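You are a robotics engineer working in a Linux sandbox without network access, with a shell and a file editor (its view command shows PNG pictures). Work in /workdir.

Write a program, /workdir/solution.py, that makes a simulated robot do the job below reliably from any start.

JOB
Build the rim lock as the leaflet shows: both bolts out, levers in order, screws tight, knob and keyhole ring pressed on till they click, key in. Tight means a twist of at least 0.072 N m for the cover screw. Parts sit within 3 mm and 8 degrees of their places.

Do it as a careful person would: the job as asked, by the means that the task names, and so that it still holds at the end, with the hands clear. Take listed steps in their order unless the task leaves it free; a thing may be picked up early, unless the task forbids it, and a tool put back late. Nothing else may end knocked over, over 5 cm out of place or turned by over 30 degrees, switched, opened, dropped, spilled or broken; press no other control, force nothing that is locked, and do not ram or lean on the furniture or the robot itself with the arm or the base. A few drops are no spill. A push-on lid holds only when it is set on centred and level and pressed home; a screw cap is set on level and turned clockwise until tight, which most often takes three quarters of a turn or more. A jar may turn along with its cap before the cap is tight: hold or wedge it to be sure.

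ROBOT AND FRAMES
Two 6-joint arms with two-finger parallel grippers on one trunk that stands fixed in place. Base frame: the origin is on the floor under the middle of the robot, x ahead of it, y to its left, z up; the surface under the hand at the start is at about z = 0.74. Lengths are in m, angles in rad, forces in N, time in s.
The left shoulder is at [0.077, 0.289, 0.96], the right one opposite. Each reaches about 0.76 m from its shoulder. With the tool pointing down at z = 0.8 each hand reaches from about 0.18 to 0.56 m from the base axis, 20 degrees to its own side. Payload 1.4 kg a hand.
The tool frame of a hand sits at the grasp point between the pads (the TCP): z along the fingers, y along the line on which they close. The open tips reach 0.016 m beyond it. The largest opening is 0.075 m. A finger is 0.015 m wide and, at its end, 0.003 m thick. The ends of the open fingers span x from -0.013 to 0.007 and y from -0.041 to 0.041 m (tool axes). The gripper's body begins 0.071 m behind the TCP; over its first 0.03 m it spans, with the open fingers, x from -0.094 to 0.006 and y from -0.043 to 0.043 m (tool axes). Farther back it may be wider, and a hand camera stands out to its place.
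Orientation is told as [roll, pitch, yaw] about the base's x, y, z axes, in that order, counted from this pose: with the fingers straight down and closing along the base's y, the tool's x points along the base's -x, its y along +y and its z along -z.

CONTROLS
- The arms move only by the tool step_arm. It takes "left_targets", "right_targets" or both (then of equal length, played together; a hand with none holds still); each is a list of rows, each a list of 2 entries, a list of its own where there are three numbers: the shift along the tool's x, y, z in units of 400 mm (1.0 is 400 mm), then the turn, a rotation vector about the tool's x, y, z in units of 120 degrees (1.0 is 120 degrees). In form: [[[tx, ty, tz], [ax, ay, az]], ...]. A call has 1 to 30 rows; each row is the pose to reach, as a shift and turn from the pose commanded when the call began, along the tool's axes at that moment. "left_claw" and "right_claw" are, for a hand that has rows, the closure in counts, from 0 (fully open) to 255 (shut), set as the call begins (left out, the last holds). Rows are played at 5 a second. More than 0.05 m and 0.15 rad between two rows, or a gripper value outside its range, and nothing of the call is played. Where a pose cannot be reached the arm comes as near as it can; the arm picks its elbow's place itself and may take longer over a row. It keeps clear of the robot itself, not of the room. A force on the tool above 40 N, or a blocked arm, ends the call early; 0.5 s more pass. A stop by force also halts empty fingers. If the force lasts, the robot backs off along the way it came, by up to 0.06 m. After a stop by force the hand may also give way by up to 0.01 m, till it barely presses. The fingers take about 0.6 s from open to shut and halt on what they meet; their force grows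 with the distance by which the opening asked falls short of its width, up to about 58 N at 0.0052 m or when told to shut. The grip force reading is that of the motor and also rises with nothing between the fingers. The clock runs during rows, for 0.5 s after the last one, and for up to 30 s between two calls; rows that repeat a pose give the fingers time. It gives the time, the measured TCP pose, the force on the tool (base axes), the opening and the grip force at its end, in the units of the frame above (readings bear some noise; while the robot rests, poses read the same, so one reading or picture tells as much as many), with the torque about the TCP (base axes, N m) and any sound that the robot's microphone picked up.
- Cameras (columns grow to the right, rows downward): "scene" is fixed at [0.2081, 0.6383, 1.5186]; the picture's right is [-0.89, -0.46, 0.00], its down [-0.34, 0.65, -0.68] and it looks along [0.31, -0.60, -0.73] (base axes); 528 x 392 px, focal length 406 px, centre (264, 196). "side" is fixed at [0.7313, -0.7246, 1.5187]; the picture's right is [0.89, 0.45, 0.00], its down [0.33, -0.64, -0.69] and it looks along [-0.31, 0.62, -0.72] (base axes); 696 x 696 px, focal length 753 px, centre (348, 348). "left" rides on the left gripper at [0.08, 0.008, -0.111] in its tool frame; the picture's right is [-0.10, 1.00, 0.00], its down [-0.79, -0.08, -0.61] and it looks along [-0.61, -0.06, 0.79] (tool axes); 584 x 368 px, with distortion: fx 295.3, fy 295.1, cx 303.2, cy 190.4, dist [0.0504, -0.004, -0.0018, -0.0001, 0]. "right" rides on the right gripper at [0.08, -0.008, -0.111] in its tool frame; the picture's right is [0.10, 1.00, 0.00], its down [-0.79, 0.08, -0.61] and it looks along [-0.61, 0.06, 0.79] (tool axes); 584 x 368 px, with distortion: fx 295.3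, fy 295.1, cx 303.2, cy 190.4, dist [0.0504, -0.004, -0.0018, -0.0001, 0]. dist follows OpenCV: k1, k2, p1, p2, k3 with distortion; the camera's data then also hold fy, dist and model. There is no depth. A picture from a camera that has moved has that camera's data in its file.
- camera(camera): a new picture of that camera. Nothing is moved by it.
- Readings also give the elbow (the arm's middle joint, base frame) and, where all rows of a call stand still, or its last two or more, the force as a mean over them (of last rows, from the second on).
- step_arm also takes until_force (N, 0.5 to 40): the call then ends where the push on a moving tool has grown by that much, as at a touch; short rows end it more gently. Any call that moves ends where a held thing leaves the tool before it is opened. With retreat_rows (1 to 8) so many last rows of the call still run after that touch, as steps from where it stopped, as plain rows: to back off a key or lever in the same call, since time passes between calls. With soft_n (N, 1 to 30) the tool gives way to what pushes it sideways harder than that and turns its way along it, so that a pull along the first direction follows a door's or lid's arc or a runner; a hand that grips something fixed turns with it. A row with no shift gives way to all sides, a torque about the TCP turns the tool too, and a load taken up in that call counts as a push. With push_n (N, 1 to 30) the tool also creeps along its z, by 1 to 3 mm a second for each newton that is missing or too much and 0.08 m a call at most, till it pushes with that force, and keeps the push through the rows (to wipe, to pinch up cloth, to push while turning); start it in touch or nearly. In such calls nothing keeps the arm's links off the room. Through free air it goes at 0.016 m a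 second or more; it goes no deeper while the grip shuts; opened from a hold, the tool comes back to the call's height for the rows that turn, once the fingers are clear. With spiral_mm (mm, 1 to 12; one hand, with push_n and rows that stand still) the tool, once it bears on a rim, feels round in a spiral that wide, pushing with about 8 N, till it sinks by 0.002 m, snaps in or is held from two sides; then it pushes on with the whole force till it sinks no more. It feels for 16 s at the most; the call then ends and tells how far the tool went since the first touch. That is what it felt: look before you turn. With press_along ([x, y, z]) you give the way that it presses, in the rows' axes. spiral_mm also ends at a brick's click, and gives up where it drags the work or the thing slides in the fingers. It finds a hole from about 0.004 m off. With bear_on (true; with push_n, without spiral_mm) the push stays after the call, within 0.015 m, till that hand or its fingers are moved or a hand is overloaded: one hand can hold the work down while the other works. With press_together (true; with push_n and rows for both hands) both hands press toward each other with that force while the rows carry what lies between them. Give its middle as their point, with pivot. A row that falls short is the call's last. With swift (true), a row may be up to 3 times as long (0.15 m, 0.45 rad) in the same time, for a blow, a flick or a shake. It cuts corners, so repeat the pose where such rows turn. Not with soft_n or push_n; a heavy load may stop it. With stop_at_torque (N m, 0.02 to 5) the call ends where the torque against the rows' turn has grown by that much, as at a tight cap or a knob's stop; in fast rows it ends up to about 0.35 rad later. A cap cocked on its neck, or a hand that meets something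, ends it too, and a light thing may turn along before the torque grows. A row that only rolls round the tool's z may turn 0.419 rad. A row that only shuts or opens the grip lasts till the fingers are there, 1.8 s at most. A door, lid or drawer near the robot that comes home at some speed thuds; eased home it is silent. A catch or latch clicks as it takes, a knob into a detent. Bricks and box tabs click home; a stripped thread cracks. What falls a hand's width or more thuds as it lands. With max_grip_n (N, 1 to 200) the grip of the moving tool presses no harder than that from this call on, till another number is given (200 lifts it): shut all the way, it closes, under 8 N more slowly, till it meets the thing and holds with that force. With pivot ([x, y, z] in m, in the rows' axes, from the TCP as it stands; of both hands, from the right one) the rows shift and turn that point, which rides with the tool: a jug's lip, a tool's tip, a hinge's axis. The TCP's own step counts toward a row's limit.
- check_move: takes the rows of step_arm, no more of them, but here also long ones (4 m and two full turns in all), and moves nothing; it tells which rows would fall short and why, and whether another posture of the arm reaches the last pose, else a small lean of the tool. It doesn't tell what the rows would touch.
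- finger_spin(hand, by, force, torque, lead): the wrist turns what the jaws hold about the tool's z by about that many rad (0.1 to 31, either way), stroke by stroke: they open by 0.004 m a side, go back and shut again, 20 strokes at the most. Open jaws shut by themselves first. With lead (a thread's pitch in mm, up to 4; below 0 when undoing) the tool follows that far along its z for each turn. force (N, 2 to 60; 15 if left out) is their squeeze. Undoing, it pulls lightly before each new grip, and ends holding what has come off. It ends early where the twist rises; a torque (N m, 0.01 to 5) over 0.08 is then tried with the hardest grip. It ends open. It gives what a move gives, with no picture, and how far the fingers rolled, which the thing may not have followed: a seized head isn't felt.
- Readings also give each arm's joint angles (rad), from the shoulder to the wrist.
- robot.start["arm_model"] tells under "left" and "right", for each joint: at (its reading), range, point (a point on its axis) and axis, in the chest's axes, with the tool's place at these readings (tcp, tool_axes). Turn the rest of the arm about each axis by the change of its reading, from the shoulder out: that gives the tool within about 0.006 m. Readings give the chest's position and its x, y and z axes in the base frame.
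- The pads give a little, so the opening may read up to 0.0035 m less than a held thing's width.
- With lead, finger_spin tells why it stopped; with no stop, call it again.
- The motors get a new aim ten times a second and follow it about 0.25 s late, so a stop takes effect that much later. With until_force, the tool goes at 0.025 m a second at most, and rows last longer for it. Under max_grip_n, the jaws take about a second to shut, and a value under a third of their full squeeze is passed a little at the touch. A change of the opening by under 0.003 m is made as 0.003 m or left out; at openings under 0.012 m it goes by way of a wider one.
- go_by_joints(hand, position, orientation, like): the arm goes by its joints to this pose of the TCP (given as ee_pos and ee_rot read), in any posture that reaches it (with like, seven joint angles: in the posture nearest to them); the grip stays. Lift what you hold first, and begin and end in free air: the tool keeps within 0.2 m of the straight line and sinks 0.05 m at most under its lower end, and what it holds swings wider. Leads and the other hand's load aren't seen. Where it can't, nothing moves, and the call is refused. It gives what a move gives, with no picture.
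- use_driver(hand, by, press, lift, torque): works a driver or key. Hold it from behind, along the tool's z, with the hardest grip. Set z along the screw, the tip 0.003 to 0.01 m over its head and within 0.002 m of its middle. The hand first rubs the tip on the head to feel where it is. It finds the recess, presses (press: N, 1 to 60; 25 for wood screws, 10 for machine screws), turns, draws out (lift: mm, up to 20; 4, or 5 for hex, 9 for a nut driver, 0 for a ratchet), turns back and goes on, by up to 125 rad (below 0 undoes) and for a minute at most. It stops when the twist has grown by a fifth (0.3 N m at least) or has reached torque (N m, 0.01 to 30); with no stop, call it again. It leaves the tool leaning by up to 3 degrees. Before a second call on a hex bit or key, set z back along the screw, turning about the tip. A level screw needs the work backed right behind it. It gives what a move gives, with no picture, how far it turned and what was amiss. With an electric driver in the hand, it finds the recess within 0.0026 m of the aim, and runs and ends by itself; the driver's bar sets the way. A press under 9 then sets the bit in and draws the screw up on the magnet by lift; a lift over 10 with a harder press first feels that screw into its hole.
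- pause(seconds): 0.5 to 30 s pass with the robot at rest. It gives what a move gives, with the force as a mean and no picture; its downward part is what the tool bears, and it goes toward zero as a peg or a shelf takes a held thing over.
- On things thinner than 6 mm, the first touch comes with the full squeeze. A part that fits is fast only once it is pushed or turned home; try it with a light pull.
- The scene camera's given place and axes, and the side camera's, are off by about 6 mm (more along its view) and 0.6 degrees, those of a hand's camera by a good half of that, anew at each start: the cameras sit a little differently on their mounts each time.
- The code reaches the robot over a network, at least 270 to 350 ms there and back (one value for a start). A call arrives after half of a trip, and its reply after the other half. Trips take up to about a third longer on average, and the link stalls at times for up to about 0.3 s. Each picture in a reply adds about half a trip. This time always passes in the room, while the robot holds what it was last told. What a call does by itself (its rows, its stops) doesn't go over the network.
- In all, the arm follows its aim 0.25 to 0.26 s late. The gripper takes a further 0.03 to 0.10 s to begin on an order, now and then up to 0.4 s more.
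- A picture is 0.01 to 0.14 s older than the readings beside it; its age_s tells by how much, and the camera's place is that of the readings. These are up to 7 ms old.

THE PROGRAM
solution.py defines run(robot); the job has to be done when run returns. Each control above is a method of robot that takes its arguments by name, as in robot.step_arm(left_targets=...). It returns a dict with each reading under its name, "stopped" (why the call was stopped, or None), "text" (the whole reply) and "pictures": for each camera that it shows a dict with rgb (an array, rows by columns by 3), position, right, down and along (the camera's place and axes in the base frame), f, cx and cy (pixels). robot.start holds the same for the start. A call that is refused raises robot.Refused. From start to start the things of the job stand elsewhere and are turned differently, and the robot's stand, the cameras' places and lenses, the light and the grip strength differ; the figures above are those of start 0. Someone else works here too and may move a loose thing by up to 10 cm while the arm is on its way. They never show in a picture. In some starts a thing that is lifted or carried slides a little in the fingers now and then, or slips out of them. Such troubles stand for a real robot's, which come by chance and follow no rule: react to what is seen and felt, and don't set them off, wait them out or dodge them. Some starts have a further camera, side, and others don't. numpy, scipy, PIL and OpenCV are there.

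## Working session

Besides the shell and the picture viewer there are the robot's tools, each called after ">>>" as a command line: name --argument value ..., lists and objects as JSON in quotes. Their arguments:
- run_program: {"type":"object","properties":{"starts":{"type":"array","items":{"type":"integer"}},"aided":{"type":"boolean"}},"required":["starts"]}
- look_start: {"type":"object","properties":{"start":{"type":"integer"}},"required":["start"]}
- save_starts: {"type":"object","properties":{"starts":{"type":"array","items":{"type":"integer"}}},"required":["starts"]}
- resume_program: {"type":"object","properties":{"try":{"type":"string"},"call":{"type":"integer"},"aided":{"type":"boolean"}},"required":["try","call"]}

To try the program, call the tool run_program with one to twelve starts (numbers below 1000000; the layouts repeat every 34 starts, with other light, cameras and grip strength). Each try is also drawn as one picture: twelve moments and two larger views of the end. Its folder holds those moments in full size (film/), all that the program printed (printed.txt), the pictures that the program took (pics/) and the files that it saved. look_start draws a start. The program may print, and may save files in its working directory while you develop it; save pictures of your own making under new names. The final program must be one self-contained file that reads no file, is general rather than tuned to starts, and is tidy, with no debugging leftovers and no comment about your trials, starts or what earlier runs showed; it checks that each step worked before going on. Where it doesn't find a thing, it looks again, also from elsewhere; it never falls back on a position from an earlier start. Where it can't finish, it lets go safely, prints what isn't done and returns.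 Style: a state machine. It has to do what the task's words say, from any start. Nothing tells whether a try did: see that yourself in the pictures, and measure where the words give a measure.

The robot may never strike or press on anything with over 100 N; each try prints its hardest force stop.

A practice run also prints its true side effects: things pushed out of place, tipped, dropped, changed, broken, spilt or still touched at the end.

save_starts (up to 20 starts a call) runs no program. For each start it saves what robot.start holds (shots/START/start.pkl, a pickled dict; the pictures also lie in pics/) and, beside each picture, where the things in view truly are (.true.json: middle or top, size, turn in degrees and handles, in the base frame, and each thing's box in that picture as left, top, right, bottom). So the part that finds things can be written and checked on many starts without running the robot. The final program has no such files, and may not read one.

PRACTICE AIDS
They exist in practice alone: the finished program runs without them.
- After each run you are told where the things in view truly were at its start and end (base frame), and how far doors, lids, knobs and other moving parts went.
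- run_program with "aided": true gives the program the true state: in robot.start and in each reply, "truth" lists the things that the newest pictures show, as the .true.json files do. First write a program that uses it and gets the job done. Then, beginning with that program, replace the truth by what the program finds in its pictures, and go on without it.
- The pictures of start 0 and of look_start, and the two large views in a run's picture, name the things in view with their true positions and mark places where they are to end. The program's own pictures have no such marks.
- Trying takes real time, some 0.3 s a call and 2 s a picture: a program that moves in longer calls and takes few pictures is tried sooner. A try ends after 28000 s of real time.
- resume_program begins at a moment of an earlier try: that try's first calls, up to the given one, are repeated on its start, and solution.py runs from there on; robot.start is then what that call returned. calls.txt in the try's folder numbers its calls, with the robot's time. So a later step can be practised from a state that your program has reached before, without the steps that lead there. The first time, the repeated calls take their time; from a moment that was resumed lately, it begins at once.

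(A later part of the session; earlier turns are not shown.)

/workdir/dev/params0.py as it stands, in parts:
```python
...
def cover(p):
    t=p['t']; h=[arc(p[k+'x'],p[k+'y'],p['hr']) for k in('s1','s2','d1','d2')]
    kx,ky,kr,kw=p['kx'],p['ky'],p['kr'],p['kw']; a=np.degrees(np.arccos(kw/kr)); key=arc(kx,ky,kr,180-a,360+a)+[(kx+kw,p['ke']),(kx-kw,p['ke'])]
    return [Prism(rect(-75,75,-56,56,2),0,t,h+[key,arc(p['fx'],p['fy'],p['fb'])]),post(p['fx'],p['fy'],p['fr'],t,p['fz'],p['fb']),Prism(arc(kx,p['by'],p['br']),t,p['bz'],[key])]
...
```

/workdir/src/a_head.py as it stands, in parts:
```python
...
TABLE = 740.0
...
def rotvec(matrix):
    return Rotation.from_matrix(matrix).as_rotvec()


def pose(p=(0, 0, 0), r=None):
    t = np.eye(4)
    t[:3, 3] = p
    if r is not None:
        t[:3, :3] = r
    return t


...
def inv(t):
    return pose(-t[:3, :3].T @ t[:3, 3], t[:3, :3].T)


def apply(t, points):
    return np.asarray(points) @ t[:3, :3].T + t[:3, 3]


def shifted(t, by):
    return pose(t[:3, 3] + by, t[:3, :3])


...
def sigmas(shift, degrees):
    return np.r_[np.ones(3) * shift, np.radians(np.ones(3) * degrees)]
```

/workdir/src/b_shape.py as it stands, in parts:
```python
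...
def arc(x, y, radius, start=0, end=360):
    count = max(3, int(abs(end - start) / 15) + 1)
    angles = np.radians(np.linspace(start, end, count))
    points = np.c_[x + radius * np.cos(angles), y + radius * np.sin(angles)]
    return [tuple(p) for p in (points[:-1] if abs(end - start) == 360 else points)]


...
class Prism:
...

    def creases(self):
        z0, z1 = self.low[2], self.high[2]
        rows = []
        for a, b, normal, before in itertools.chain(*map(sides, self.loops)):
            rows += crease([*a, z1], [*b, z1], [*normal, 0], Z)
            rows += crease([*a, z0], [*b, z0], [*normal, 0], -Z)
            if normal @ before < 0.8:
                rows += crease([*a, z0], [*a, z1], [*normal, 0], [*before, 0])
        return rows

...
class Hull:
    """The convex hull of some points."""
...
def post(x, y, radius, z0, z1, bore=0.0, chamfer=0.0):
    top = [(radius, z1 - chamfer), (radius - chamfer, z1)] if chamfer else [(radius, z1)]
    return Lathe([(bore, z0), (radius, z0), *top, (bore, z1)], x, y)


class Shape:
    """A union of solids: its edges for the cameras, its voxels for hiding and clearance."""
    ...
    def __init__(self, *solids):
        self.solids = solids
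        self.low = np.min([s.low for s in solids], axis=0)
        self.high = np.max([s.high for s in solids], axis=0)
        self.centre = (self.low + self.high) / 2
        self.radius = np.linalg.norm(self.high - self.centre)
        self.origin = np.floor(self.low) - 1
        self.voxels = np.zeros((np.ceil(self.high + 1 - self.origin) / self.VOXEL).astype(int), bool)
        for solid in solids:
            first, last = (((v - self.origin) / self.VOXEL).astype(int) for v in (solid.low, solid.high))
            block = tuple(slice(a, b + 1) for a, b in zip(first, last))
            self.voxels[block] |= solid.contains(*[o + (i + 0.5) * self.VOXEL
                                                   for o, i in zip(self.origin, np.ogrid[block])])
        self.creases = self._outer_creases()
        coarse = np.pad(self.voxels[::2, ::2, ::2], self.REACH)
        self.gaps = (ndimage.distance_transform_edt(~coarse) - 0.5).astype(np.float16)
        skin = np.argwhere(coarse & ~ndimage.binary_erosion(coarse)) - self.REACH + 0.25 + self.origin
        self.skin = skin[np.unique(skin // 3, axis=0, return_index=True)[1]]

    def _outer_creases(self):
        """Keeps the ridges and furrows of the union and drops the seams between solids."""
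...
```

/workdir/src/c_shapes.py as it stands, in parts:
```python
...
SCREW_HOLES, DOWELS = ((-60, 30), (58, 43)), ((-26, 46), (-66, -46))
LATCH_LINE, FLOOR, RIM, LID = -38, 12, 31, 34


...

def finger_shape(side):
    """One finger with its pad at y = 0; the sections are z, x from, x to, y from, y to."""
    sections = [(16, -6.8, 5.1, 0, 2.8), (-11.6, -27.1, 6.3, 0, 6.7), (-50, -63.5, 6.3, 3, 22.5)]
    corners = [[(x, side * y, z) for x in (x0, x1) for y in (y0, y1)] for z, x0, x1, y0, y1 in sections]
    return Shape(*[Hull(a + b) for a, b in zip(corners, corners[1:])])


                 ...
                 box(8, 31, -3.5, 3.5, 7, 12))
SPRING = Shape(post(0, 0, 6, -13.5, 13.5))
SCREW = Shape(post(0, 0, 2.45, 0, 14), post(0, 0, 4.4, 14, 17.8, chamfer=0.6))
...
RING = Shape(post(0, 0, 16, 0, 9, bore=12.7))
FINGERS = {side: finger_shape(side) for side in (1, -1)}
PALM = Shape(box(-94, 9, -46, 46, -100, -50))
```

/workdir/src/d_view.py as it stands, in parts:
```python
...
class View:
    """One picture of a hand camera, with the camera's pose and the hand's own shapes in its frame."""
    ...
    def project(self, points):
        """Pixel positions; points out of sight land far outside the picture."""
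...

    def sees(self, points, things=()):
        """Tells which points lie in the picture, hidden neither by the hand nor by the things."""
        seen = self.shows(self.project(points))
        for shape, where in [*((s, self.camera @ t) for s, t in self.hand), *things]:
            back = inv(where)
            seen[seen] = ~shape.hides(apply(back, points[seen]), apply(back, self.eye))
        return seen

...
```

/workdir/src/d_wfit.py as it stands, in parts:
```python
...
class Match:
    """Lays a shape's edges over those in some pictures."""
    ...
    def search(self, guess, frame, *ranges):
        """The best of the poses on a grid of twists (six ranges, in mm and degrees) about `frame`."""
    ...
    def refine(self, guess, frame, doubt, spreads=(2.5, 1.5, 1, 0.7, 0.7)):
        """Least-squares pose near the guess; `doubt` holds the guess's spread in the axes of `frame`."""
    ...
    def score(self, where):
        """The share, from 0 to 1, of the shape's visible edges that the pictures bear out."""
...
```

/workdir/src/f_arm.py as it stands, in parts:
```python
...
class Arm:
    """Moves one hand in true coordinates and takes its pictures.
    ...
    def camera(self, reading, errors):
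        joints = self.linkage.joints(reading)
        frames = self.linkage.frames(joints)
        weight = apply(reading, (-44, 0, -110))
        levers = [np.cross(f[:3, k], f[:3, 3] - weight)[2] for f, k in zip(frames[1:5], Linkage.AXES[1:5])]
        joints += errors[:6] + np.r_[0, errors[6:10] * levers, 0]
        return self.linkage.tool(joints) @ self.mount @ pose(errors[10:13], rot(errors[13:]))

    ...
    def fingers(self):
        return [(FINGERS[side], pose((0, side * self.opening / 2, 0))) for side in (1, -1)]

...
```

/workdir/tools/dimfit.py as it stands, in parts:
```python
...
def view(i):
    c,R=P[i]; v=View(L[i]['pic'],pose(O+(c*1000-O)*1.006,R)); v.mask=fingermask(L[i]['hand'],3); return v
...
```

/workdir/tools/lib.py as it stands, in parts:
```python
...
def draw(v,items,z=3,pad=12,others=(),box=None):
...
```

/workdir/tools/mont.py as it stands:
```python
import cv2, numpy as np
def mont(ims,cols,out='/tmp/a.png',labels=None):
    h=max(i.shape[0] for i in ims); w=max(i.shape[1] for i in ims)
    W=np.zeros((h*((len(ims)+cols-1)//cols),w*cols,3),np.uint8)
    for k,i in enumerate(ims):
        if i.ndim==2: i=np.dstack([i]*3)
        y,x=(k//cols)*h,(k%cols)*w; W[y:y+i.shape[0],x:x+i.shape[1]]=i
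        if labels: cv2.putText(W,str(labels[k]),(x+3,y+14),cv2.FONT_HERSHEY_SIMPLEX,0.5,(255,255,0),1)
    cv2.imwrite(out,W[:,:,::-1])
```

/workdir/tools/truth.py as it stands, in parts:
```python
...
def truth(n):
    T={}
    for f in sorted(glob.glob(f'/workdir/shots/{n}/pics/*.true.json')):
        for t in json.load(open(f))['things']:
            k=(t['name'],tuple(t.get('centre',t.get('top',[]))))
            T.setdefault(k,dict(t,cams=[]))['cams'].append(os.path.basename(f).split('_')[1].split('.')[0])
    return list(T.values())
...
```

```bash
cd /workdir && cat src/e_kin.py src/f_arm.py tools/lib.py tools/truth.py
```

```text
# ---------------------------------------------------------------- arm geometry

def spun(axis, angles):
    """Poses that turn about the x, y or z axis (0, 1 or 2) by an array of angles."""
    i, j = (axis + 1) % 3, (axis + 2) % 3
    t = np.tile(np.eye(4), (*np.shape(angles), 1, 1))
    t[..., i, i] = t[..., j, j] = np.cos(angles)
    t[..., j, i] = np.sin(angles)
    t[..., i, j] = -t[..., j, i]
    return t


class Linkage:
    """Kinematics of one arm. At zero the upper arm stands, the forearm is level and the hand hangs."""
    AXES = (2, 1, 1, 1, 0, 2)

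    def __init__(self, model, chest):
        moving = [0, 1, 3, 4, 5, 6]
        at, limits, axes, points = (np.array(model[k])[moving] for k in ("at", "range", "axis", "point"))
        points = (points + chest) * 1000
        tool = pose((np.array(model["tcp"]) + chest) * 1000, Rotation.from_matrix(model["tool_axes"]).as_matrix().T)
        wrist = points[4] + axes[4] * ((points[5] - points[4]) @ axes[4])
        self.base = np.r_[points[0, :2], points[1, 2]]
        self.lengths = np.linalg.norm(np.diff([self.base, *points[1:4], wrist], axis=0), axis=1)
        self.wrist = apply(inv(tool), wrist)
        offset, upper, fore, drop = self.lengths
        self.links = [pose(self.base), pose(X * offset), pose(Z * upper), pose(X * fore), pose(-Z * drop), pose()]
        self.flange = inv(pose(self.wrist, HAND_DOWN))
        start = self.joints(tool)
        signs = np.sign([frame[:3, k] @ axis for frame, k, axis in zip(self.frames(start), self.AXES, axes)])
        self.limits = np.sort(start[:, None] + signs[:, None] * (limits - at[:, None]))

    def frames(self, joints):
        """The pose of each link, and last that of the tool."""
        frames = [np.eye(4)]
        for link, axis, angle in zip(self.links, self.AXES, np.moveaxis(joints, -1, 0)):
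            frames.append(frames[-1] @ link @ spun(axis, angle))
        return frames[1:] + [frames[-1] @ self.flange]

    def tool(self, joints):
        return self.frames(joints)[-1]

    def joints(self, tool):
        """Joint angles for tool poses; NaN where the arm is too short."""
        offset, upper, fore, drop = self.lengths
        x, y, z = np.moveaxis(tool[..., :3, :3] @ self.wrist + tool[..., :3, 3] - self.base, -1, 0)
        yaw = np.arctan2(y, x)
        m = spun(2, -yaw)[..., :3, :3] @ tool[..., :3, :3] @ HAND_DOWN
        pitch = np.arctan2(m[..., 0, 2], m[..., 2, 2])
        out, up = np.hypot(x, y) - offset + drop * np.sin(pitch), z + drop * np.cos(pitch)
        span = np.hypot(out, up)
        with np.errstate(invalid="ignore"):
            shoulder = np.arctan2(out, up) - np.arccos((upper ** 2 + span ** 2 - fore ** 2) / (2 * upper * span))
            elbow = np.arcsin((upper ** 2 + fore ** 2 - span ** 2) / (2 * upper * fore))
            side = -np.arcsin(m[..., 1, 2])
        return np.stack([yaw, shoulder, elbow, pitch - shoulder - elbow, side,
                         np.arctan2(m[..., 1, 0], m[..., 1, 1])], -1)

    def leeway(self, joints):
        """Degrees left to the nearest joint limit or to the stretched elbow."""
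        room = np.minimum(joints - self.limits[:, 0], self.limits[:, 1] - joints)
        room[..., 2] = np.minimum(room[..., 2], (joints[..., 2] + np.pi / 2 - 0.2) / 2)
        return np.degrees(np.nan_to_num(room.min(-1), nan=-1.0))

# ---------------------------------------------------------------- one arm

def hand_points(opening):
    """Points on the fingers, palm, wrist and camera, in the tool's frame."""
    points = []
    for z in (16, 14, 11, 8, 4, 0, -5, -11, -18, -26, -37, -50):
        back, inner, outer = (np.interp(-z, (-16, 11.6, 50), v) for v in ((-6.8, -28, -66), (0, 0, 3), (2.8, 6.7, 23)))
        points += [(x, side * (opening / 2 + y), z) for x in np.linspace(back, 5.8, 5 if z > 6 else 7)
                   for y in (inner, outer) for side in (1, -1)]
    points += itertools.product(np.linspace(-94, 9, 6), np.linspace(-48, 48, 6), [-55])
    points += itertools.product((-94, -44, 9), (-48, 48), (-80, -105))
    points += itertools.product((-85, -44, -5), (-38, 38), (-140, -200))
    points += itertools.product((40, 74, 102), (-20, 20), (-104, -132))
    return np.array(points)


def glide(start, end, stride=30.0):
    """Evenly spaced poses on the straight way from start to end."""
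    shift, swing = end[:3, 3] - start[:3, 3], rotvec(end[:3, :3] @ start[:3, :3].T)
    count = int(max(np.linalg.norm(shift) / stride, np.linalg.norm(swing) / 0.1)) + 1
    return [nudged(start, np.r_[shift, swing] * k / count, start[:3, 3]) for k in range(1, count + 1)]


def camera_pose(picture):
    axes = np.array([picture["right"], picture["down"], picture["along"]]).T
    return pose(np.array(picture["position"]) * 1000, Rotation.from_matrix(axes).as_matrix())


class Arm:
    """Moves one hand in true coordinates and takes its pictures.

    The motors' readings are off by a constant angle and a little sag at each joint, and the
    camera sits a little off its mount. `errors` holds both once they have been measured.
    """
    SAFE_HEIGHT = TABLE + 115
    LAG = np.array([2.2, 4.3, 1.5, 1.0, 3.7, 3.3]) / 1000
    ERROR_DOUBT = np.r_[np.radians([2.0] * 6), 5e-5, 8e-5, 2e-4, 2e-4, sigmas(4, 0.5)]

    def __init__(self, robot, side):
        self.robot, self.side = robot, side
        self.sign = 1 if side == "left" else -1
        self.linkage = Linkage(robot.start["arm_model"][side], np.array(robot.start["chest position"]))
        self.take(robot.start)
        self.aim, self.aim_known = self.reading, False
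        self.mount = inv(self.reading) @ camera_pose(robot.start["pictures"][side])
        self.eye = self.mount
        self.errors = np.zeros(len(self.ERROR_DOUBT))
        self.load = np.zeros((0, 3))

    def take(self, reply):
        """Keeps the readings of a reply."""
        orientation = Rotation.from_euler("xyz", reply[f"{self.side}_ee_rot"]).as_matrix() @ HAND_DOWN
        self.reading = pose(np.array(reply[f"{self.side}_ee_pos"]) * 1000, orientation)
        self.opening = reply[f"{self.side}_opening"] * 1000
        self.reply = reply

    # ---- readings and true poses

    def camera(self, reading, errors):
        joints = self.linkage.joints(reading)
        frames = self.linkage.frames(joints)
        weight = apply(reading, (-44, 0, -110))
        levers = [np.cross(f[:3, k], f[:3, 3] - weight)[2] for f, k in zip(frames[1:5], Linkage.AXES[1:5])]
        joints += errors[:6] + np.r_[0, errors[6:10] * levers, 0]
        return self.linkage.tool(joints) @ self.mount @ pose(errors[10:13], rot(errors[13:]))

    def true_pose(self, reading):
        return self.camera(reading, self.errors) @ inv(self.eye)

    @property
    def tool(self):
        return self.true_pose(self.reading)

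    def rough_joints(self, tools):
        flange = tools @ self.eye @ inv(self.mount @ pose(self.errors[10:13], rot(self.errors[13:])))
        return self.linkage.joints(flange) - self.errors[:6]

    def leeway(self, tools):
        return self.linkage.leeway(self.rough_joints(tools))

    def reading_for(self, tool):
        if self.leeway(tool) < -3:
            raise Setback(f"a pose is out of the {self.side} arm's reach")
        reading = self.linkage.tool(self.rough_joints(tool))
        return reading @ inv(self.true_pose(reading)) @ tool

    # ---- moves

    def play(self, aims, **options):
        """Commands a row of poses, given as the motors read them."""
        for first in range(0, len(aims), 30):
            chunk = aims[first:first + 30]
            steps = [inv(self.aim) @ aim for aim in chunk]
            rows = [[list(s[:3, 3] / 400), list(np.degrees(rotvec(s[:3, :3])) / 120)] for s in steps]
            self.take(self.robot.step_arm(**{f"{self.side}_targets": rows}, **options))
            self.aim = chunk[-1]
            if self.reply["stopped"]:
                self.aim, self.aim_known = self.reading, False
                raise Setback(self.reply["stopped"])

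    def move(self, target, stride=15.0):
        """Goes straight to a pose, aiming past it by as much as the joints' friction holds back."""
        joints = self.linkage.joints(self.reading_for(target))
        lead = self.LAG * np.tanh((joints - self.linkage.joints(self.reading)) / 0.004)
        self.play(glide(self.aim, self.linkage.tool(joints + np.nan_to_num(lead)), stride))

    def settle(self, target, within=1.0, point=(0, 0, 0), tries=8):
        """Corrects the aim until a point of the tool lies that near its place."""
        wanted = self.reading_for(target)
        for _ in range(tries):
            now = apply(self.reading, point)
            miss, swing = apply(wanted, point) - now, rotvec(wanted[:3, :3] @ self.reading[:3, :3].T)
            if np.linalg.norm(miss * (1, 1, 0.6)) < within and np.linalg.norm(swing) < 0.008:
                break
            self.play(glide(self.aim, nudged(self.aim, np.r_[0.8 * miss, 0.5 * swing], now), 5.0))

    def raised(self, reading):
        """The pose straight above at which the hand and its load clear everything on the bench."""
        lowest = apply(reading, np.vstack([hand_points(0), self.load]))[:, 2].min()
        return shifted(reading, Z * max(0.0, self.SAFE_HEIGHT - lowest))

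    def climb(self, reading):
        """Joint angles on the way up from a pose; the wrist gives way where it meets a limit."""
        way = [self.linkage.joints(reading)]
        for higher in glide(reading, self.raised(reading), 20.0):
            joints = self.linkage.joints(higher)
            if np.isfinite(joints).all():
                way.append(joints)
        return np.clip(way, self.linkage.limits[:, 0] + 0.02, self.linkage.limits[:, 1] - 0.02)

    def travel(self, target):
        """Goes up, across and down to a pose in free air."""
        up, down = self.climb(self.reading), self.climb(self.reading_for(target))
        across = np.linspace(up[-1], down[-1], int(np.abs(down[-1] - up[-1]).max() / 0.07) + 2)
        if not self.aim_known:
            self.follow(self.linkage.tool(up))
            self.regain_aim()
            up = up[-1:]
        self.follow([*self.linkage.tool(up[1:]), *map(self.raised, self.linkage.tool(across[1:-1])),
                     *self.linkage.tool(down[::-1])])

    def follow(self, poses):
        self.play([aim for a, b in zip([self.aim, *poses], poses) for aim in glide(a, b, 40.0)])

    def regain_aim(self):
        """Commands an absolute pose, so that the relative rows count from a known one."""
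        angles = Rotation.from_matrix(self.aim[:3, :3] @ HAND_DOWN).as_euler("xyz")
        self.take(self.robot.go_by_joints(hand=self.side, position=list(self.aim[:3, 3] / 1000),
                                          orientation=list(angles)))
        self.aim_known = True

    def set_opening(self, width, force=200):
        claw = int(np.clip(round(255 * (1 - width / 75)), 0, 255))
        self.play([self.aim] * 4, max_grip_n=force, **{f"{self.side}_claw": claw})

    def park(self):
        self.travel(pose((230, self.sign * 400, 960), turn(Z, self.sign * 20) @ HAND_DOWN))

    # ---- pictures

    def fingers(self):
        return [(FINGERS[side], pose((0, side * self.opening / 2, 0))) for side in (1, -1)]

    def look(self):
        self.take(self.robot.pause(seconds=0.5))
        picture = self.robot.camera(camera=self.side)["pictures"][self.side]
        view = View(picture, self.camera(self.reading, self.errors),
                    [(shape, inv(self.eye) @ where) for shape, where in [*self.fingers(), (PALM, pose())]])
        view.reading = self.reading
        return view
import sys,pickle,time,glob,os
sys.path.insert(0,'/workdir/tools')
for _f in sorted(glob.glob('/workdir/src/*.py')): exec(compile(open(_f).read(),_f,'exec'))
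from mont import mont
np.set_printoptions(precision=2,suppress=True,linewidth=200)
def draw(v,items,z=3,pad=12,others=(),box=None):
    U=[v.project(apply(T,v.visible_edges(S,T,others)[0])) for S,T in items]; A=np.vstack(U+[v.project(apply(items[0][1],items[0][0].centre[None]))])
    B=A if box is None else np.array(box); a=np.clip(B.min(0)-pad,0,[570,355]).astype(int); b=np.maximum(B.max(0)+pad,a+10).astype(int)
    im=v.rgb[a[1]:b[1],a[0]:b[0]]; im=(255*np.clip(im/max(np.percentile(im,97),1),0,1)**.8).astype(np.uint8)
    if z>10: z=min(8,z/max(im.shape[:2]))
    im=cv2.resize(im,None,fx=z,fy=z,interpolation=cv2.INTER_CUBIC)
    for u in ((A-a+.5)*z-.5).round().astype(int):
        if 0<=u[0]<im.shape[1] and 0<=u[1]<im.shape[0]: im[u[1],u[0]]=(255,0,0)
    return im
import json,glob,sys,os
def truth(n):
    T={}
    for f in sorted(glob.glob(f'/workdir/shots/{n}/pics/*.true.json')):
        for t in json.load(open(f))['things']:
            k=(t['name'],tuple(t.get('centre',t.get('top',[]))))
            T.setdefault(k,dict(t,cams=[]))['cams'].append(os.path.basename(f).split('_')[1].split('.')[0])
    return list(T.values())
if __name__=='__main__':
    for n in sys.argv[1:]:
        print('start',n)
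        for t in sorted(truth(n),key=lambda t:t['name']):
            print('  ',{k:v for k,v in t.items() if k!='box'})
```

View /workdir/start0/pics/000_side.png

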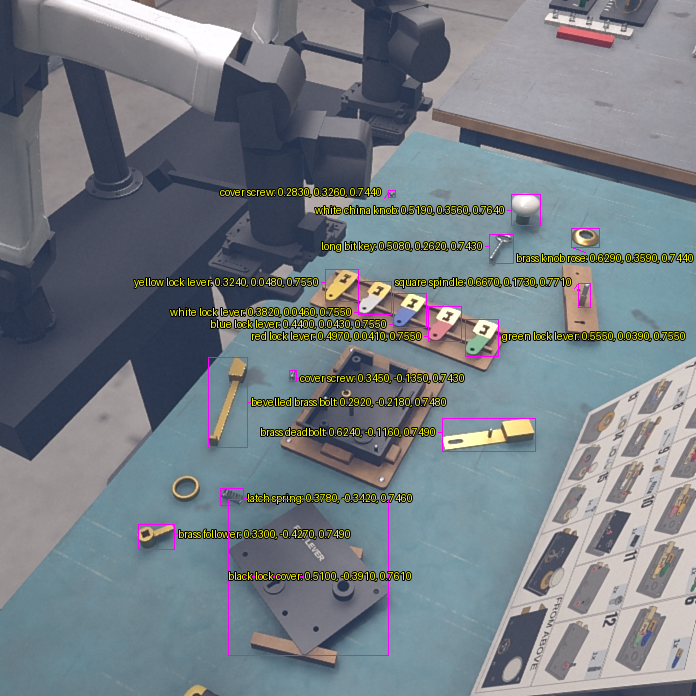

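```bash
cd /workdir && tail -40 solution.py; ls dev pics shots/0 shots/0/pics runs/011_start9 | head -60; python tools/truth.py 0; cat tools/mont.py
```

```text
    def follow(self, poses):
        self.play([aim for a, b in zip([self.aim, *poses], poses) for aim in glide(a, b, 40.0)])

    def regain_aim(self):
        """Commands an absolute pose, so that the relative rows count from a known one."""
        angles = Rotation.from_matrix(self.aim[:3, :3] @ HAND_DOWN).as_euler("xyz")
        self.take(self.robot.go_by_joints(hand=self.side, position=list(self.aim[:3, 3] / 1000),
                                          orientation=list(angles)))
        self.aim_known = True

    def set_opening(self, width, force=200):
        claw = int(np.clip(round(255 * (1 - width / 75)), 0, 255))
        self.play([self.aim] * 4, max_grip_n=force, **{f"{self.side}_claw": claw})

    def park(self):
        self.travel(pose((230, self.sign * 400, 960), turn(Z, self.sign * 20) @ HAND_DOWN))

    # ---- pictures

    def fingers(self):
        return [(FINGERS[side], pose((0, side * self.opening / 2, 0))) for side in (1, -1)]

    def look(self):
        self.take(self.robot.pause(seconds=0.5))
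        picture = self.robot.camera(camera=self.side)["pictures"][self.side]
        view = View(picture, self.camera(self.reading, self.errors),
                    [(shape, inv(self.eye) @ where) for shape, where in [*self.fingers(), (PALM, pose())]])
        view.reading = self.reading
        return view
import pickle
def run(robot):
    LOG=[]; arms=[Arm(robot,s) for s in('left','right')]; arms[0].park()
    for arm in arms[::-1]:
        for x,y,z,yaw,tilt in [(230,420,950,0,0),(350,420,950,0,0),(470,420,950,0,0),(560,400,940,0,15),(420,520,950,75,0),(420,370,950,75,0),(420,220,950,75,0),(560,130,940,15,20),(450,130,950,0,0),(340,130,950,0,0),(230,130,950,0,0),(420,50,950,-60,0),(420,200,950,-75,0),(420,350,950,-75,0)]:
            T=pose((x,arm.sign*y,z),turn(Z,-arm.sign*yaw)@turn(Y,-tilt)@HAND_DOWN)
            if arm.leeway(T)<3: print('skip',x,y); continue
            arm.travel(T); v=arm.look(); LOG.append((arm.side,robot_pic(v),v.reading,arm.opening))
        arm.park()
    pickle.dump((robot.start,LOG),open('log.pkl','wb'))
def robot_pic(v): return dict(rgb=v.rgb,f=v.focal[0],fy=v.focal[1],cx=v.middle[0]+.5,cy=v.middle[1]+.5,dist=v.distortion)
dev:
kin0.py
params0.py

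pics:

runs/011_start9:
calls.txt
film
film.png
log.pkl
pics
printed.txt
solution.py

shots/0:
pics
start.pkl

shots/0/pics:
000_left.json
000_left.png
000_left.true.json
000_right.json
000_right.png
000_right.true.json
000_scene.json
000_scene.png
000_scene.true.json
000_side.json
000_side.png
000_side.true.json
start 0
   {'name': 'bevelled brass bolt', 'centre': [0.292, -0.218, 0.748], 'size': [0.145, 0.02, 0.016], 'yaw': -72.0, 'tilt': 0, 'foot_top_z': [0.74, 0.756], 'cams': ['left', 'right', 'scene', 'side']}
   {'name': 'black lock cover', 'centre': [0.51, -0.391, 0.761], 'size': [0.15, 0.112, 0.014], 'yaw': -26.0, 'tilt': 0, 'foot_top_z': [0.754, 0.769], 'cams': ['left', 'right', 'scene', 'side']}
   {'name': 'blue lock lever', 'centre': [0.44, 0.043, 0.755], 'size': [0.073, 0.028, 0.003], 'yaw': -92.0, 'tilt': 0, 'foot_top_z': [0.754, 0.757], 'cams': ['left', 'right', 'scene', 'side']}
   {'name': 'brass deadbolt', 'centre': [0.624, -0.116, 0.749], 'size': [0.116, 0.024, 0.019], 'yaw': -144.0, 'tilt': 0, 'foot_top_z': [0.74, 0.759], 'cams': ['left', 'right', 'scene', 'side']}
   {'name': 'brass follower', 'centre': [0.33, -0.427, 0.749], 'size': [0.018, 0.04, 0.018], 'yaw': -38.0, 'tilt': 0, 'foot_top_z': [0.74, 0.758], 'cams': ['left', 'right', 'scene', 'side']}
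   {'name': 'brass knob rose', 'centre': [0.629, 0.359, 0.744], 'size': [0.046, 0.046, 0.008], 'yaw': -6.0, 'tilt': 0, 'foot_top_z': [0.74, 0.748], 'cams': ['left', 'right', 'scene', 'side']}
   {'name': 'cover screw', 'centre': [0.283, 0.326, 0.744], 'size': [0.009, 0.009, 0.018], 'yaw': 142.0, 'tilt': 79, 'foot_top_z': [0.737, 0.75], 'cams': ['left', 'right', 'scene', 'side']}
   {'name': 'cover screw', 'centre': [0.345, -0.135, 0.743], 'size': [0.009, 0.009, 0.018], 'yaw': 165.0, 'tilt': 80, 'foot_top_z': [0.736, 0.751], 'cams': ['left', 'right', 'scene', 'side']}
   {'name': 'green lock lever', 'centre': [0.555, 0.039, 0.755], 'size': [0.073, 0.028, 0.003], 'yaw': -92.0, 'tilt': 0, 'foot_top_z': [0.754, 0.757], 'cams': ['left', 'right', 'scene', 'side']}
   {'name': 'latch spring', 'centre': [0.378, -0.342, 0.746], 'size': [0.027, 0.012, 0.012], 'yaw': 1.0, 'tilt': 0, 'foot_top_z': [0.74, 0.752], 'cams': ['left', 'right', 'scene', 'side']}
   {'name': 'long bit key', 'centre': [0.508, 0.262, 0.743], 'size': [0.032, 0.014, 0.085], 'yaw': -180.0, 'tilt': 97, 'foot_top_z': [0.731, 0.755], 'cams': ['left', 'right', 'scene', 'side']}
   {'name': 'red lock lever', 'centre': [0.497, 0.041, 0.755], 'size': [0.073, 0.028, 0.003], 'yaw': -92.0, 'tilt': 0, 'foot_top_z': [0.754, 0.757], 'cams': ['left', 'right', 'scene', 'side']}
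   {'name': 'square spindle', 'centre': [0.667, 0.173, 0.771], 'size': [0.008, 0.008, 0.054], 'yaw': -72.0, 'tilt': 0, 'foot_top_z': [0.744, 0.798], 'cams': ['left', 'right', 'scene', 'side']}
   {'name': 'white china knob', 'centre': [0.519, 0.356, 0.764], 'size': [0.049, 0.049, 0.048], 'yaw': -110.0, 'tilt': 0, 'foot_top_z': [0.74, 0.788], 'cams': ['left', 'right', 'scene', 'side']}
   {'name': 'white lock lever', 'centre': [0.382, 0.046, 0.755], 'size': [0.073, 0.028, 0.003], 'yaw': -92.0, 'tilt': 0, 'foot_top_z': [0.754, 0.757], 'cams': ['left', 'right', 'scene', 'side']}
   {'name': 'yellow lock lever', 'centre': [0.324, 0.048, 0.755], 'size': [0.073, 0.028, 0.003], 'yaw': -92.0, 'tilt': 0, 'foot_top_z': [0.754, 0.757], 'cams': ['left', 'right', 'scene', 'side']}
import cv2, numpy as np
def mont(ims,cols,out='/tmp/a.png',labels=None):
    h=max(i.shape[0] for i in ims); w=max(i.shape[1] for i in ims)
    W=np.zeros((h*((len(ims)+cols-1)//cols),w*cols,3),np.uint8)
    for k,i in enumerate(ims):
        if i.ndim==2: i=np.dstack([i]*3)
        y,x=(k//cols)*h,(k%cols)*w; W[y:y+i.shape[0],x:x+i.shape[1]]=i
        if labels: cv2.putText(W,str(labels[k]),(x+3,y+14),cv2.FONT_HERSHEY_SIMPLEX,0.5,(255,255,0),1)
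    cv2.imwrite(out,W[:,:,::-1])
```

```bash
cd /workdir && cat > /tmp/t.py <<'E'
import sys; sys.path.insert(0,'/workdir/tools')
from lib import *
S,L=pickle.load(open('runs/011_start9/log.pkl','rb'))
ims=[L[i][1]['rgb'] for i in (1,5,7,11,15,17)]
mont([cv2.resize(i,None,fx=.9,fy=.9,interpolation=cv2.INTER_AREA) for i in ims],3)
E
python /tmp/t.py; cat runs/011_start9/calls.txt | head -12; tail -3 runs/011_start9/calls.txt; python - <<'E'
import json
d=json.load(open('/workdir/shots/0/pics/000_right.true.json'));print(d.keys()); print([t['name'] for t in d['things']])
import sys; sys.path.insert(0,'/workdir/tools')
from truth import truth
from collections import Counter
print(Counter(t['name'] for n in range(34) for t in truth(n)))
E
```

```text
1 1.1 s step_arm
2 2.1 s go_by_joints
3 4.4 s step_arm
4 5.6 s step_arm
5 6.7 s go_by_joints
6 11.4 s step_arm
7 12.8 s pause
8 13.1 s camera
9 15.9 s step_arm
10 17.3 s pause
11 17.6 s camera
12 23.2 s step_arm
65 115.2 s pause
66 115.6 s camera
67 120.6 s step_arm
dict_keys(['time_s', 'things'])
['brass deadbolt', 'red lock lever', 'yellow lock lever', 'green lock lever', 'blue lock lever', 'white lock lever', 'bevelled brass bolt', 'latch spring', 'brass follower', 'black lock cover', 'square spindle', 'brass knob rose', 'long bit key', 'cover screw', 'cover screw', 'white china knob']
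Counter({'cover screw': 67, 'brass deadbolt': 34, 'red lock lever': 34, 'yellow lock lever': 34, 'green lock lever': 34, 'blue lock lever': 34, 'white lock lever': 34, 'bevelled brass bolt': 34, 'brass follower': 34, 'black lock cover': 34, 'square spindle': 34, 'brass knob rose': 34, 'long bit key': 34, 'white china knob': 34, 'latch spring': 32, 'brass keyhole ring': 3})
```

View /tmp/a.png

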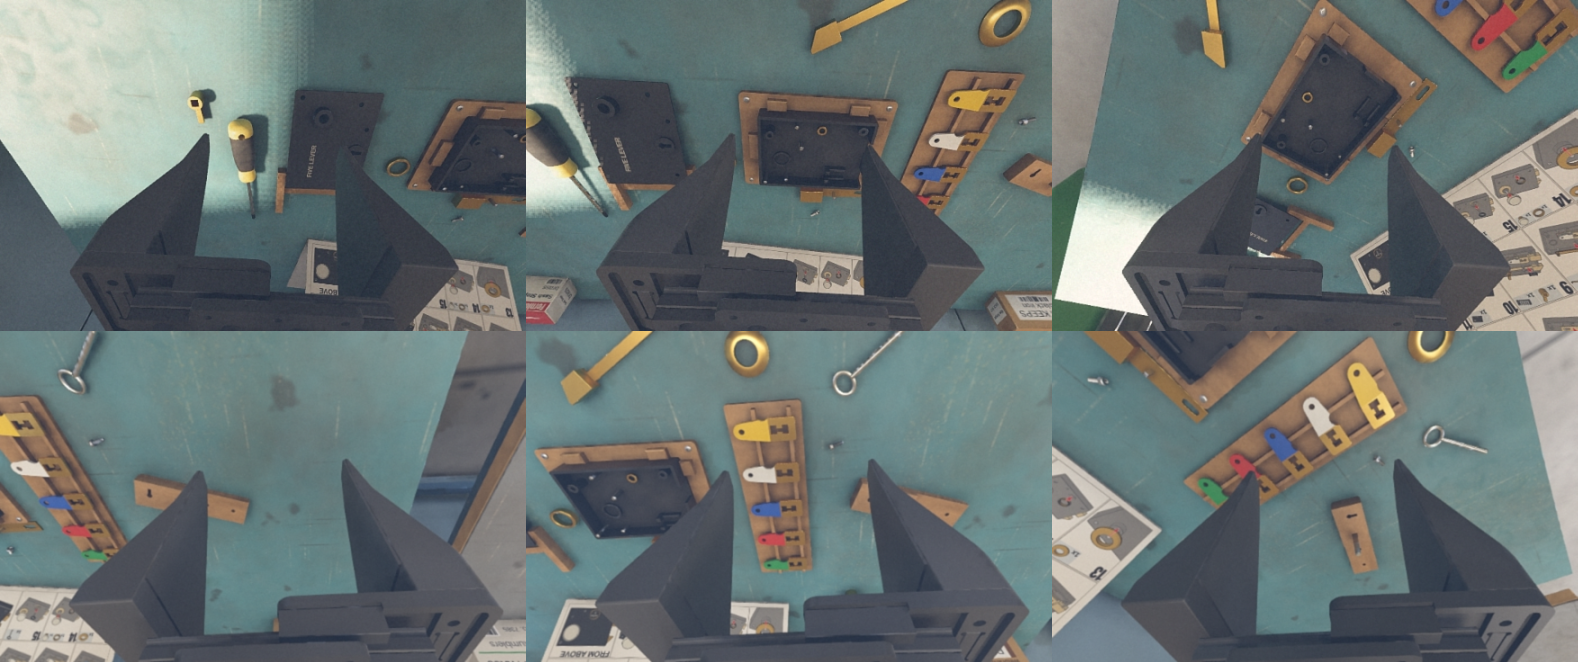

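```bash
cd /workdir && python - <<'E'
import re
s=open('src/c_shapes.py').read()
s=s.replace('''def finger_shape(side):
    """One finger with its pad at y = 0; the sections are z, x from, x to, y from, y to."""
    sections = [(16, -6.8, 5.1, 0, 2.8), (-11.6, -27.1, 6.3, 0, 6.7), (-50, -63.5, 6.3, 3, 22.5)]
    corners = [[(x, side * y, z) for x in (x0, x1) for y in (y0, y1)] for z, x0, x1, y0, y1 in sections]
    return Shape(*[Hull(a + b) for a, b in zip(corners, corners[1:])])
''','''def finger_solids(side, gap=0.0):
    """One finger with its pad at y = gap; the sections are z, x from, x to, y from, y to."""
    sections = [(16, -6.8, 5.1, 0, 2.8), (-11.6, -27.1, 6.3, 0, 6.7), (-50, -63.5, 6.3, 3, 22.5)]
    corners = [[(x, side * (gap + y), z) for x in (x0, x1) for y in (y0, y1)] for z, x0, x1, y0, y1 in sections]
    return [Hull(a + b) for a, b in zip(corners, corners[1:])]
''')
s=s.replace("FINGERS = {side: finger_shape(side) for side in (1, -1)}","FINGERS = {side: Shape(*finger_solids(side)) for side in (1, -1)}\nOPEN_JAWS = Shape(*finger_solids(1, WIDEST / 2), *finger_solids(-1, WIDEST / 2))")
s=s.replace("LATCH_LINE, FLOOR, RIM, LID = -38, 12, 31, 34","LATCH_LINE, FLOOR, RIM, LID = -38, 12, 31, 34\nWIDEST = 75.0")
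s=s.replace("SPRING = Shape(post(0, 0, 6, -13.5, 13.5))","SPRING = Shape(post(0, 0, 5.6, -13.5, 13.5))")
open('src/c_shapes.py','w').write(s)
E
cat > /tmp/t.py <<'E'
import sys; sys.path.insert(0,'/workdir/tools')
from lib import *
class R: pass
def fit_eye(pics,mount):
    H=pose(Z*2*TABLE)
    views=[View(p,H@mount) for p in pics]
    m=Match(views,OPEN_JAWS,[(PALM,shifted(H,Z*12))])
    fr=H@mount; fr[:3,3]=H[:3,3]
    g=m.search(H,fr,np.arange(-10,10.1,.7),np.arange(-10,10.1,.7),np.arange(-9,9.1,3),[0],[0],[0])
    g=m.refine(g,H,sigmas(4,.4))
    return inv(g)@H@mount, m.score(g), views, g
S,L=pickle.load(open('runs/011_start9/log.pkl','rb'))
r=R(); r.start=S
for side in('left','right'):
    a=Arm(r,side); P=[l[1] for l in L if l[0]==side]
    for sub in (P[:1],P[1:2],P[2:3],P[:3],P[3:6],P[6:],P):
        t=time.time(); e,sc,V,g=fit_eye(sub,a.mount); d=e@inv(a.mount)
        print(side,len(sub),d[:3,3],np.degrees(rotvec(d[:3,:3])),round(sc,2),round(time.time()-t,1))
mont([draw(V[k],[(OPEN_JAWS,g)],z=2) for k in(0,4)],2)
E
python /tmp/t.py
```

```text
left 1 [-3.58  0.76  1.26] [ 0.21 -0.14 -0.14] 0.51 0.1
left 1 [-3.55  0.74  1.29] [ 0.24 -0.06 -0.15] 0.46 0.1
left 1 [-3.5   0.64  1.13] [-0.   -0.15 -0.45] 0.54 0.1
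left 3 [-3.52  0.69  1.15] [ 0.11 -0.17 -0.31] 0.51 0.2
left 3 [-3.48  0.62  1.14] [ 0.09 -0.14 -0.43] 0.49 0.2
left 4 [-3.56  0.73  1.25] [ 0.21 -0.1  -0.21] 0.46 0.3
left 10 [-3.52  0.67  1.16] [ 0.12 -0.15 -0.35] 0.48 0.7
right 1 [ 1.98 -1.21 -4.06] [ 0.15  0.15 -0.03] 0.46 0.1
right 1 [ 2.   -1.21 -4.12] [ 0.14  0.24 -0.01] 0.41 0.1
right 1 [ 2.11 -1.16 -4.16] [0.12 0.31 0.03] 0.46 0.1
right 3 [ 2.06 -1.18 -4.13] [0.16 0.29 0.03] 0.45 0.2
right 3 [ 2.1  -1.12 -4.14] [0.2  0.32 0.14] 0.46 0.2
right 4 [ 2.04 -1.17 -4.14] [0.18 0.26 0.04] 0.49 0.3
right 10 [ 2.07 -1.15 -4.14] [0.19 0.3  0.09] 0.47 0.7
```

View /tmp/a.png

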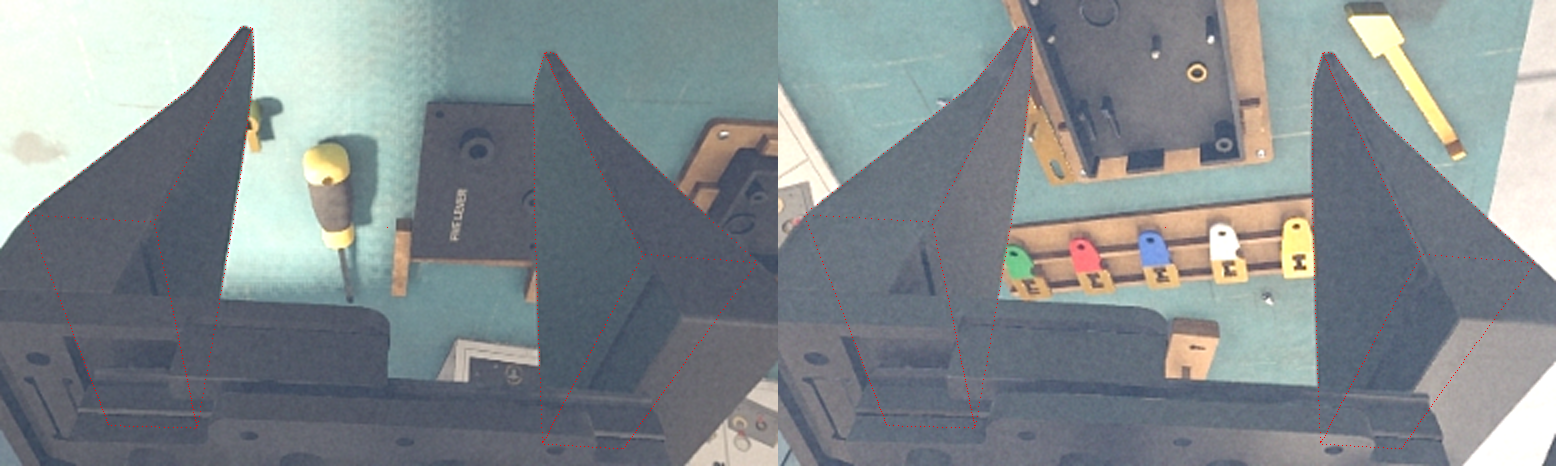

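```bash
cd /workdir && cat > src/e_find.py <<'E'


# ---------------------------------------------------------------- finding things by their colours

def ramp(values, low, high):
    return np.clip((values - low) / (high - low), 0, 1)


def silhouette(view, things, grow):
    """Marks the pixels that some things may cover."""
    mask = np.zeros(view.rgb.shape[:2], np.uint8)
    for shape, where in things:
        for corners in shape.corners:
            points = apply(where, corners)
            points = points[(points - view.eye) @ view.camera[:3, 2] > 10]
            if len(points) > 2:
                cv2.fillConvexPoly(mask, cv2.convexHull(np.rint(view.project(points)).astype(np.int32)), 1)
    return cv2.dilate(mask, np.ones((2 * grow + 1,) * 2, np.uint8)) > 0


def materials(view):
    """How much each pixel looks like each material, from 0 to 1, judged against the table near it."""
    tints = view.tints(0.8)
    light, green, blue = np.moveaxis(tints, -1, 0)
    free = ~silhouette(view, view.hand_shapes(), 4)
    plain = free & (green > 0.1) & (green < 0.4) & (blue < 0.6 * green + 0.02) & (blue > -0.15)
    usual = np.median(tints[plain], axis=0) if plain.sum() > 500 else np.array([4.9, 0.2, 0.0])
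    sunlit = free & (light > usual[0] + 0.3) & (green > -0.03) & (blue > -0.15)
    weights = ((plain & (light > usual[0] - 0.25)) | sunlit).astype(np.float32)[..., None]
    sums = cv2.GaussianBlur(np.dstack([tints * weights, weights]), (0, 0), 14)
    light, green, blue = np.moveaxis(tints - (sums[..., :3] + 0.01 * usual) / (sums[..., 3:] + 0.01), -1, 0)
    warm = ramp(-green - blue, 0.22, 0.42) * ramp(-blue, 0.02, 0.1)
    dark = ramp(-light, 0.15, 0.35) * ramp(blue - green, 0.08, 0.18)
    foreign = np.maximum(ramp(-green, 0.04, 0.11), ramp(np.abs(blue), 0.1, 0.2))
    return {"free": free, "table": 1 - foreign, "warm": warm, "dark": dark,
            "steel": foreign * (1 - warm), "white": ramp(light, 0.05, 0.25) * foreign * (1 - warm),
            "yellow": ramp(-blue, 0.3, 0.5) * ramp(-green, 0.1, 0.2), "red": ramp(blue - green, 0.5, 0.8),
            "green": ramp(green - blue, 0.25, 0.5), "blue": ramp(blue, 0.2, 0.35)}
E
python - <<'E'
s=open('/workdir/src/b_shape.py').read()
s=s.replace('''        self.creases = self._outer_creases()
''','''        self.creases = self._outer_creases()
        self.corners = [solid.corners() for solid in solids]
''')
s=s.replace('''    def creases(self):
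        z0, z1 = self.low[2], self.high[2]
''','''    def corners(self):
        return np.array([(*p, z) for p in self.loops[0] for z in (self.low[2], self.high[2])])

    def creases(self):
        z0, z1 = self.low[2], self.high[2]
''')
s=s.replace('''    def creases(self):
        rows = []
        for (radius, z), _''','''    def corners(self):
        return np.array([(*p, z) for radius, z in self.profile for p in arc(*self.centre[:2], radius)])

    def creases(self):
        rows = []
        for (radius, z), _''')
s=s.replace('''    def creases(self):
        return []
''','''    def corners(self):
        return self.points

    def creases(self):
        return []
''')
s=s.replace('''    def creases(self):
        rows, hull''','''    def corners(self):
        return self.hull.points

    def creases(self):
        rows, hull''')
open('/workdir/src/b_shape.py','w').write(s)
s=open('/workdir/src/d_view.py').read()
s=s.replace('''    def sees(self''','''    def hand_shapes(self):
        return [(shape, self.camera @ where) for shape, where in self.hand]

    def sees(self''').replace("[*((s, self.camera @ t) for s, t in self.hand), *things]","[*self.hand_shapes(), *things]")
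open('/workdir/src/d_view.py','w').write(s)
E
cat > /tmp/t.py <<'E'
import sys; sys.path.insert(0,'/workdir/tools')
from lib import *
class R: pass
def fit_eye(pics,mount):
    H=pose(Z*2*TABLE)
    views=[View(p,H@mount) for p in pics]
    m=Match(views,OPEN_JAWS)
    fr=H@mount; fr[:3,3]=H[:3,3]
    g=m.search(H,fr,np.arange(-10,10.1,.7),np.arange(-10,10.1,.7),np.arange(-9,9.1,3),[0],[0],[0])
    g=m.refine(g,H,sigmas(4,.4))
    return inv(g)@H@mount
S,L=pickle.load(open('runs/011_start9/log.pkl','rb'))
r=R(); r.start=S; A={s:Arm(r,s) for s in('left','right')}
for s,a in A.items(): a.eye=fit_eye([l[1] for l in L if l[0]==s][:3],a.mount)
ims=[]
for i in (1,5,11):
    s,p,rd,op=L[i]; a=A[s]
    v=View(p,a.camera(rd,a.errors),[(sh,inv(a.eye)@w) for sh,w in [*a.fingers(),(PALM,pose())]])
    t=time.time(); m=materials(v); print(time.time()-t)
    f=m['free'][...,None]
    ims+=[v.rgb,(np.where(f,np.dstack([m['warm'],m['white'],m['dark']]),.3)*255).astype(np.uint8),(np.where(f,np.dstack([np.maximum(m['red'],m['yellow']),np.maximum(m['green'],m['yellow']),m['blue']])*.6+.4*m['steel'][...,None],.1)*255).astype(np.uint8)]
mont([cv2.resize(i,None,fx=.9,fy=.9,interpolation=cv2.INTER_AREA) for i in ims],3)
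E
python /tmp/t.py
```

```text
0.03506588935852051
0.03458738327026367
0.03194713592529297
```

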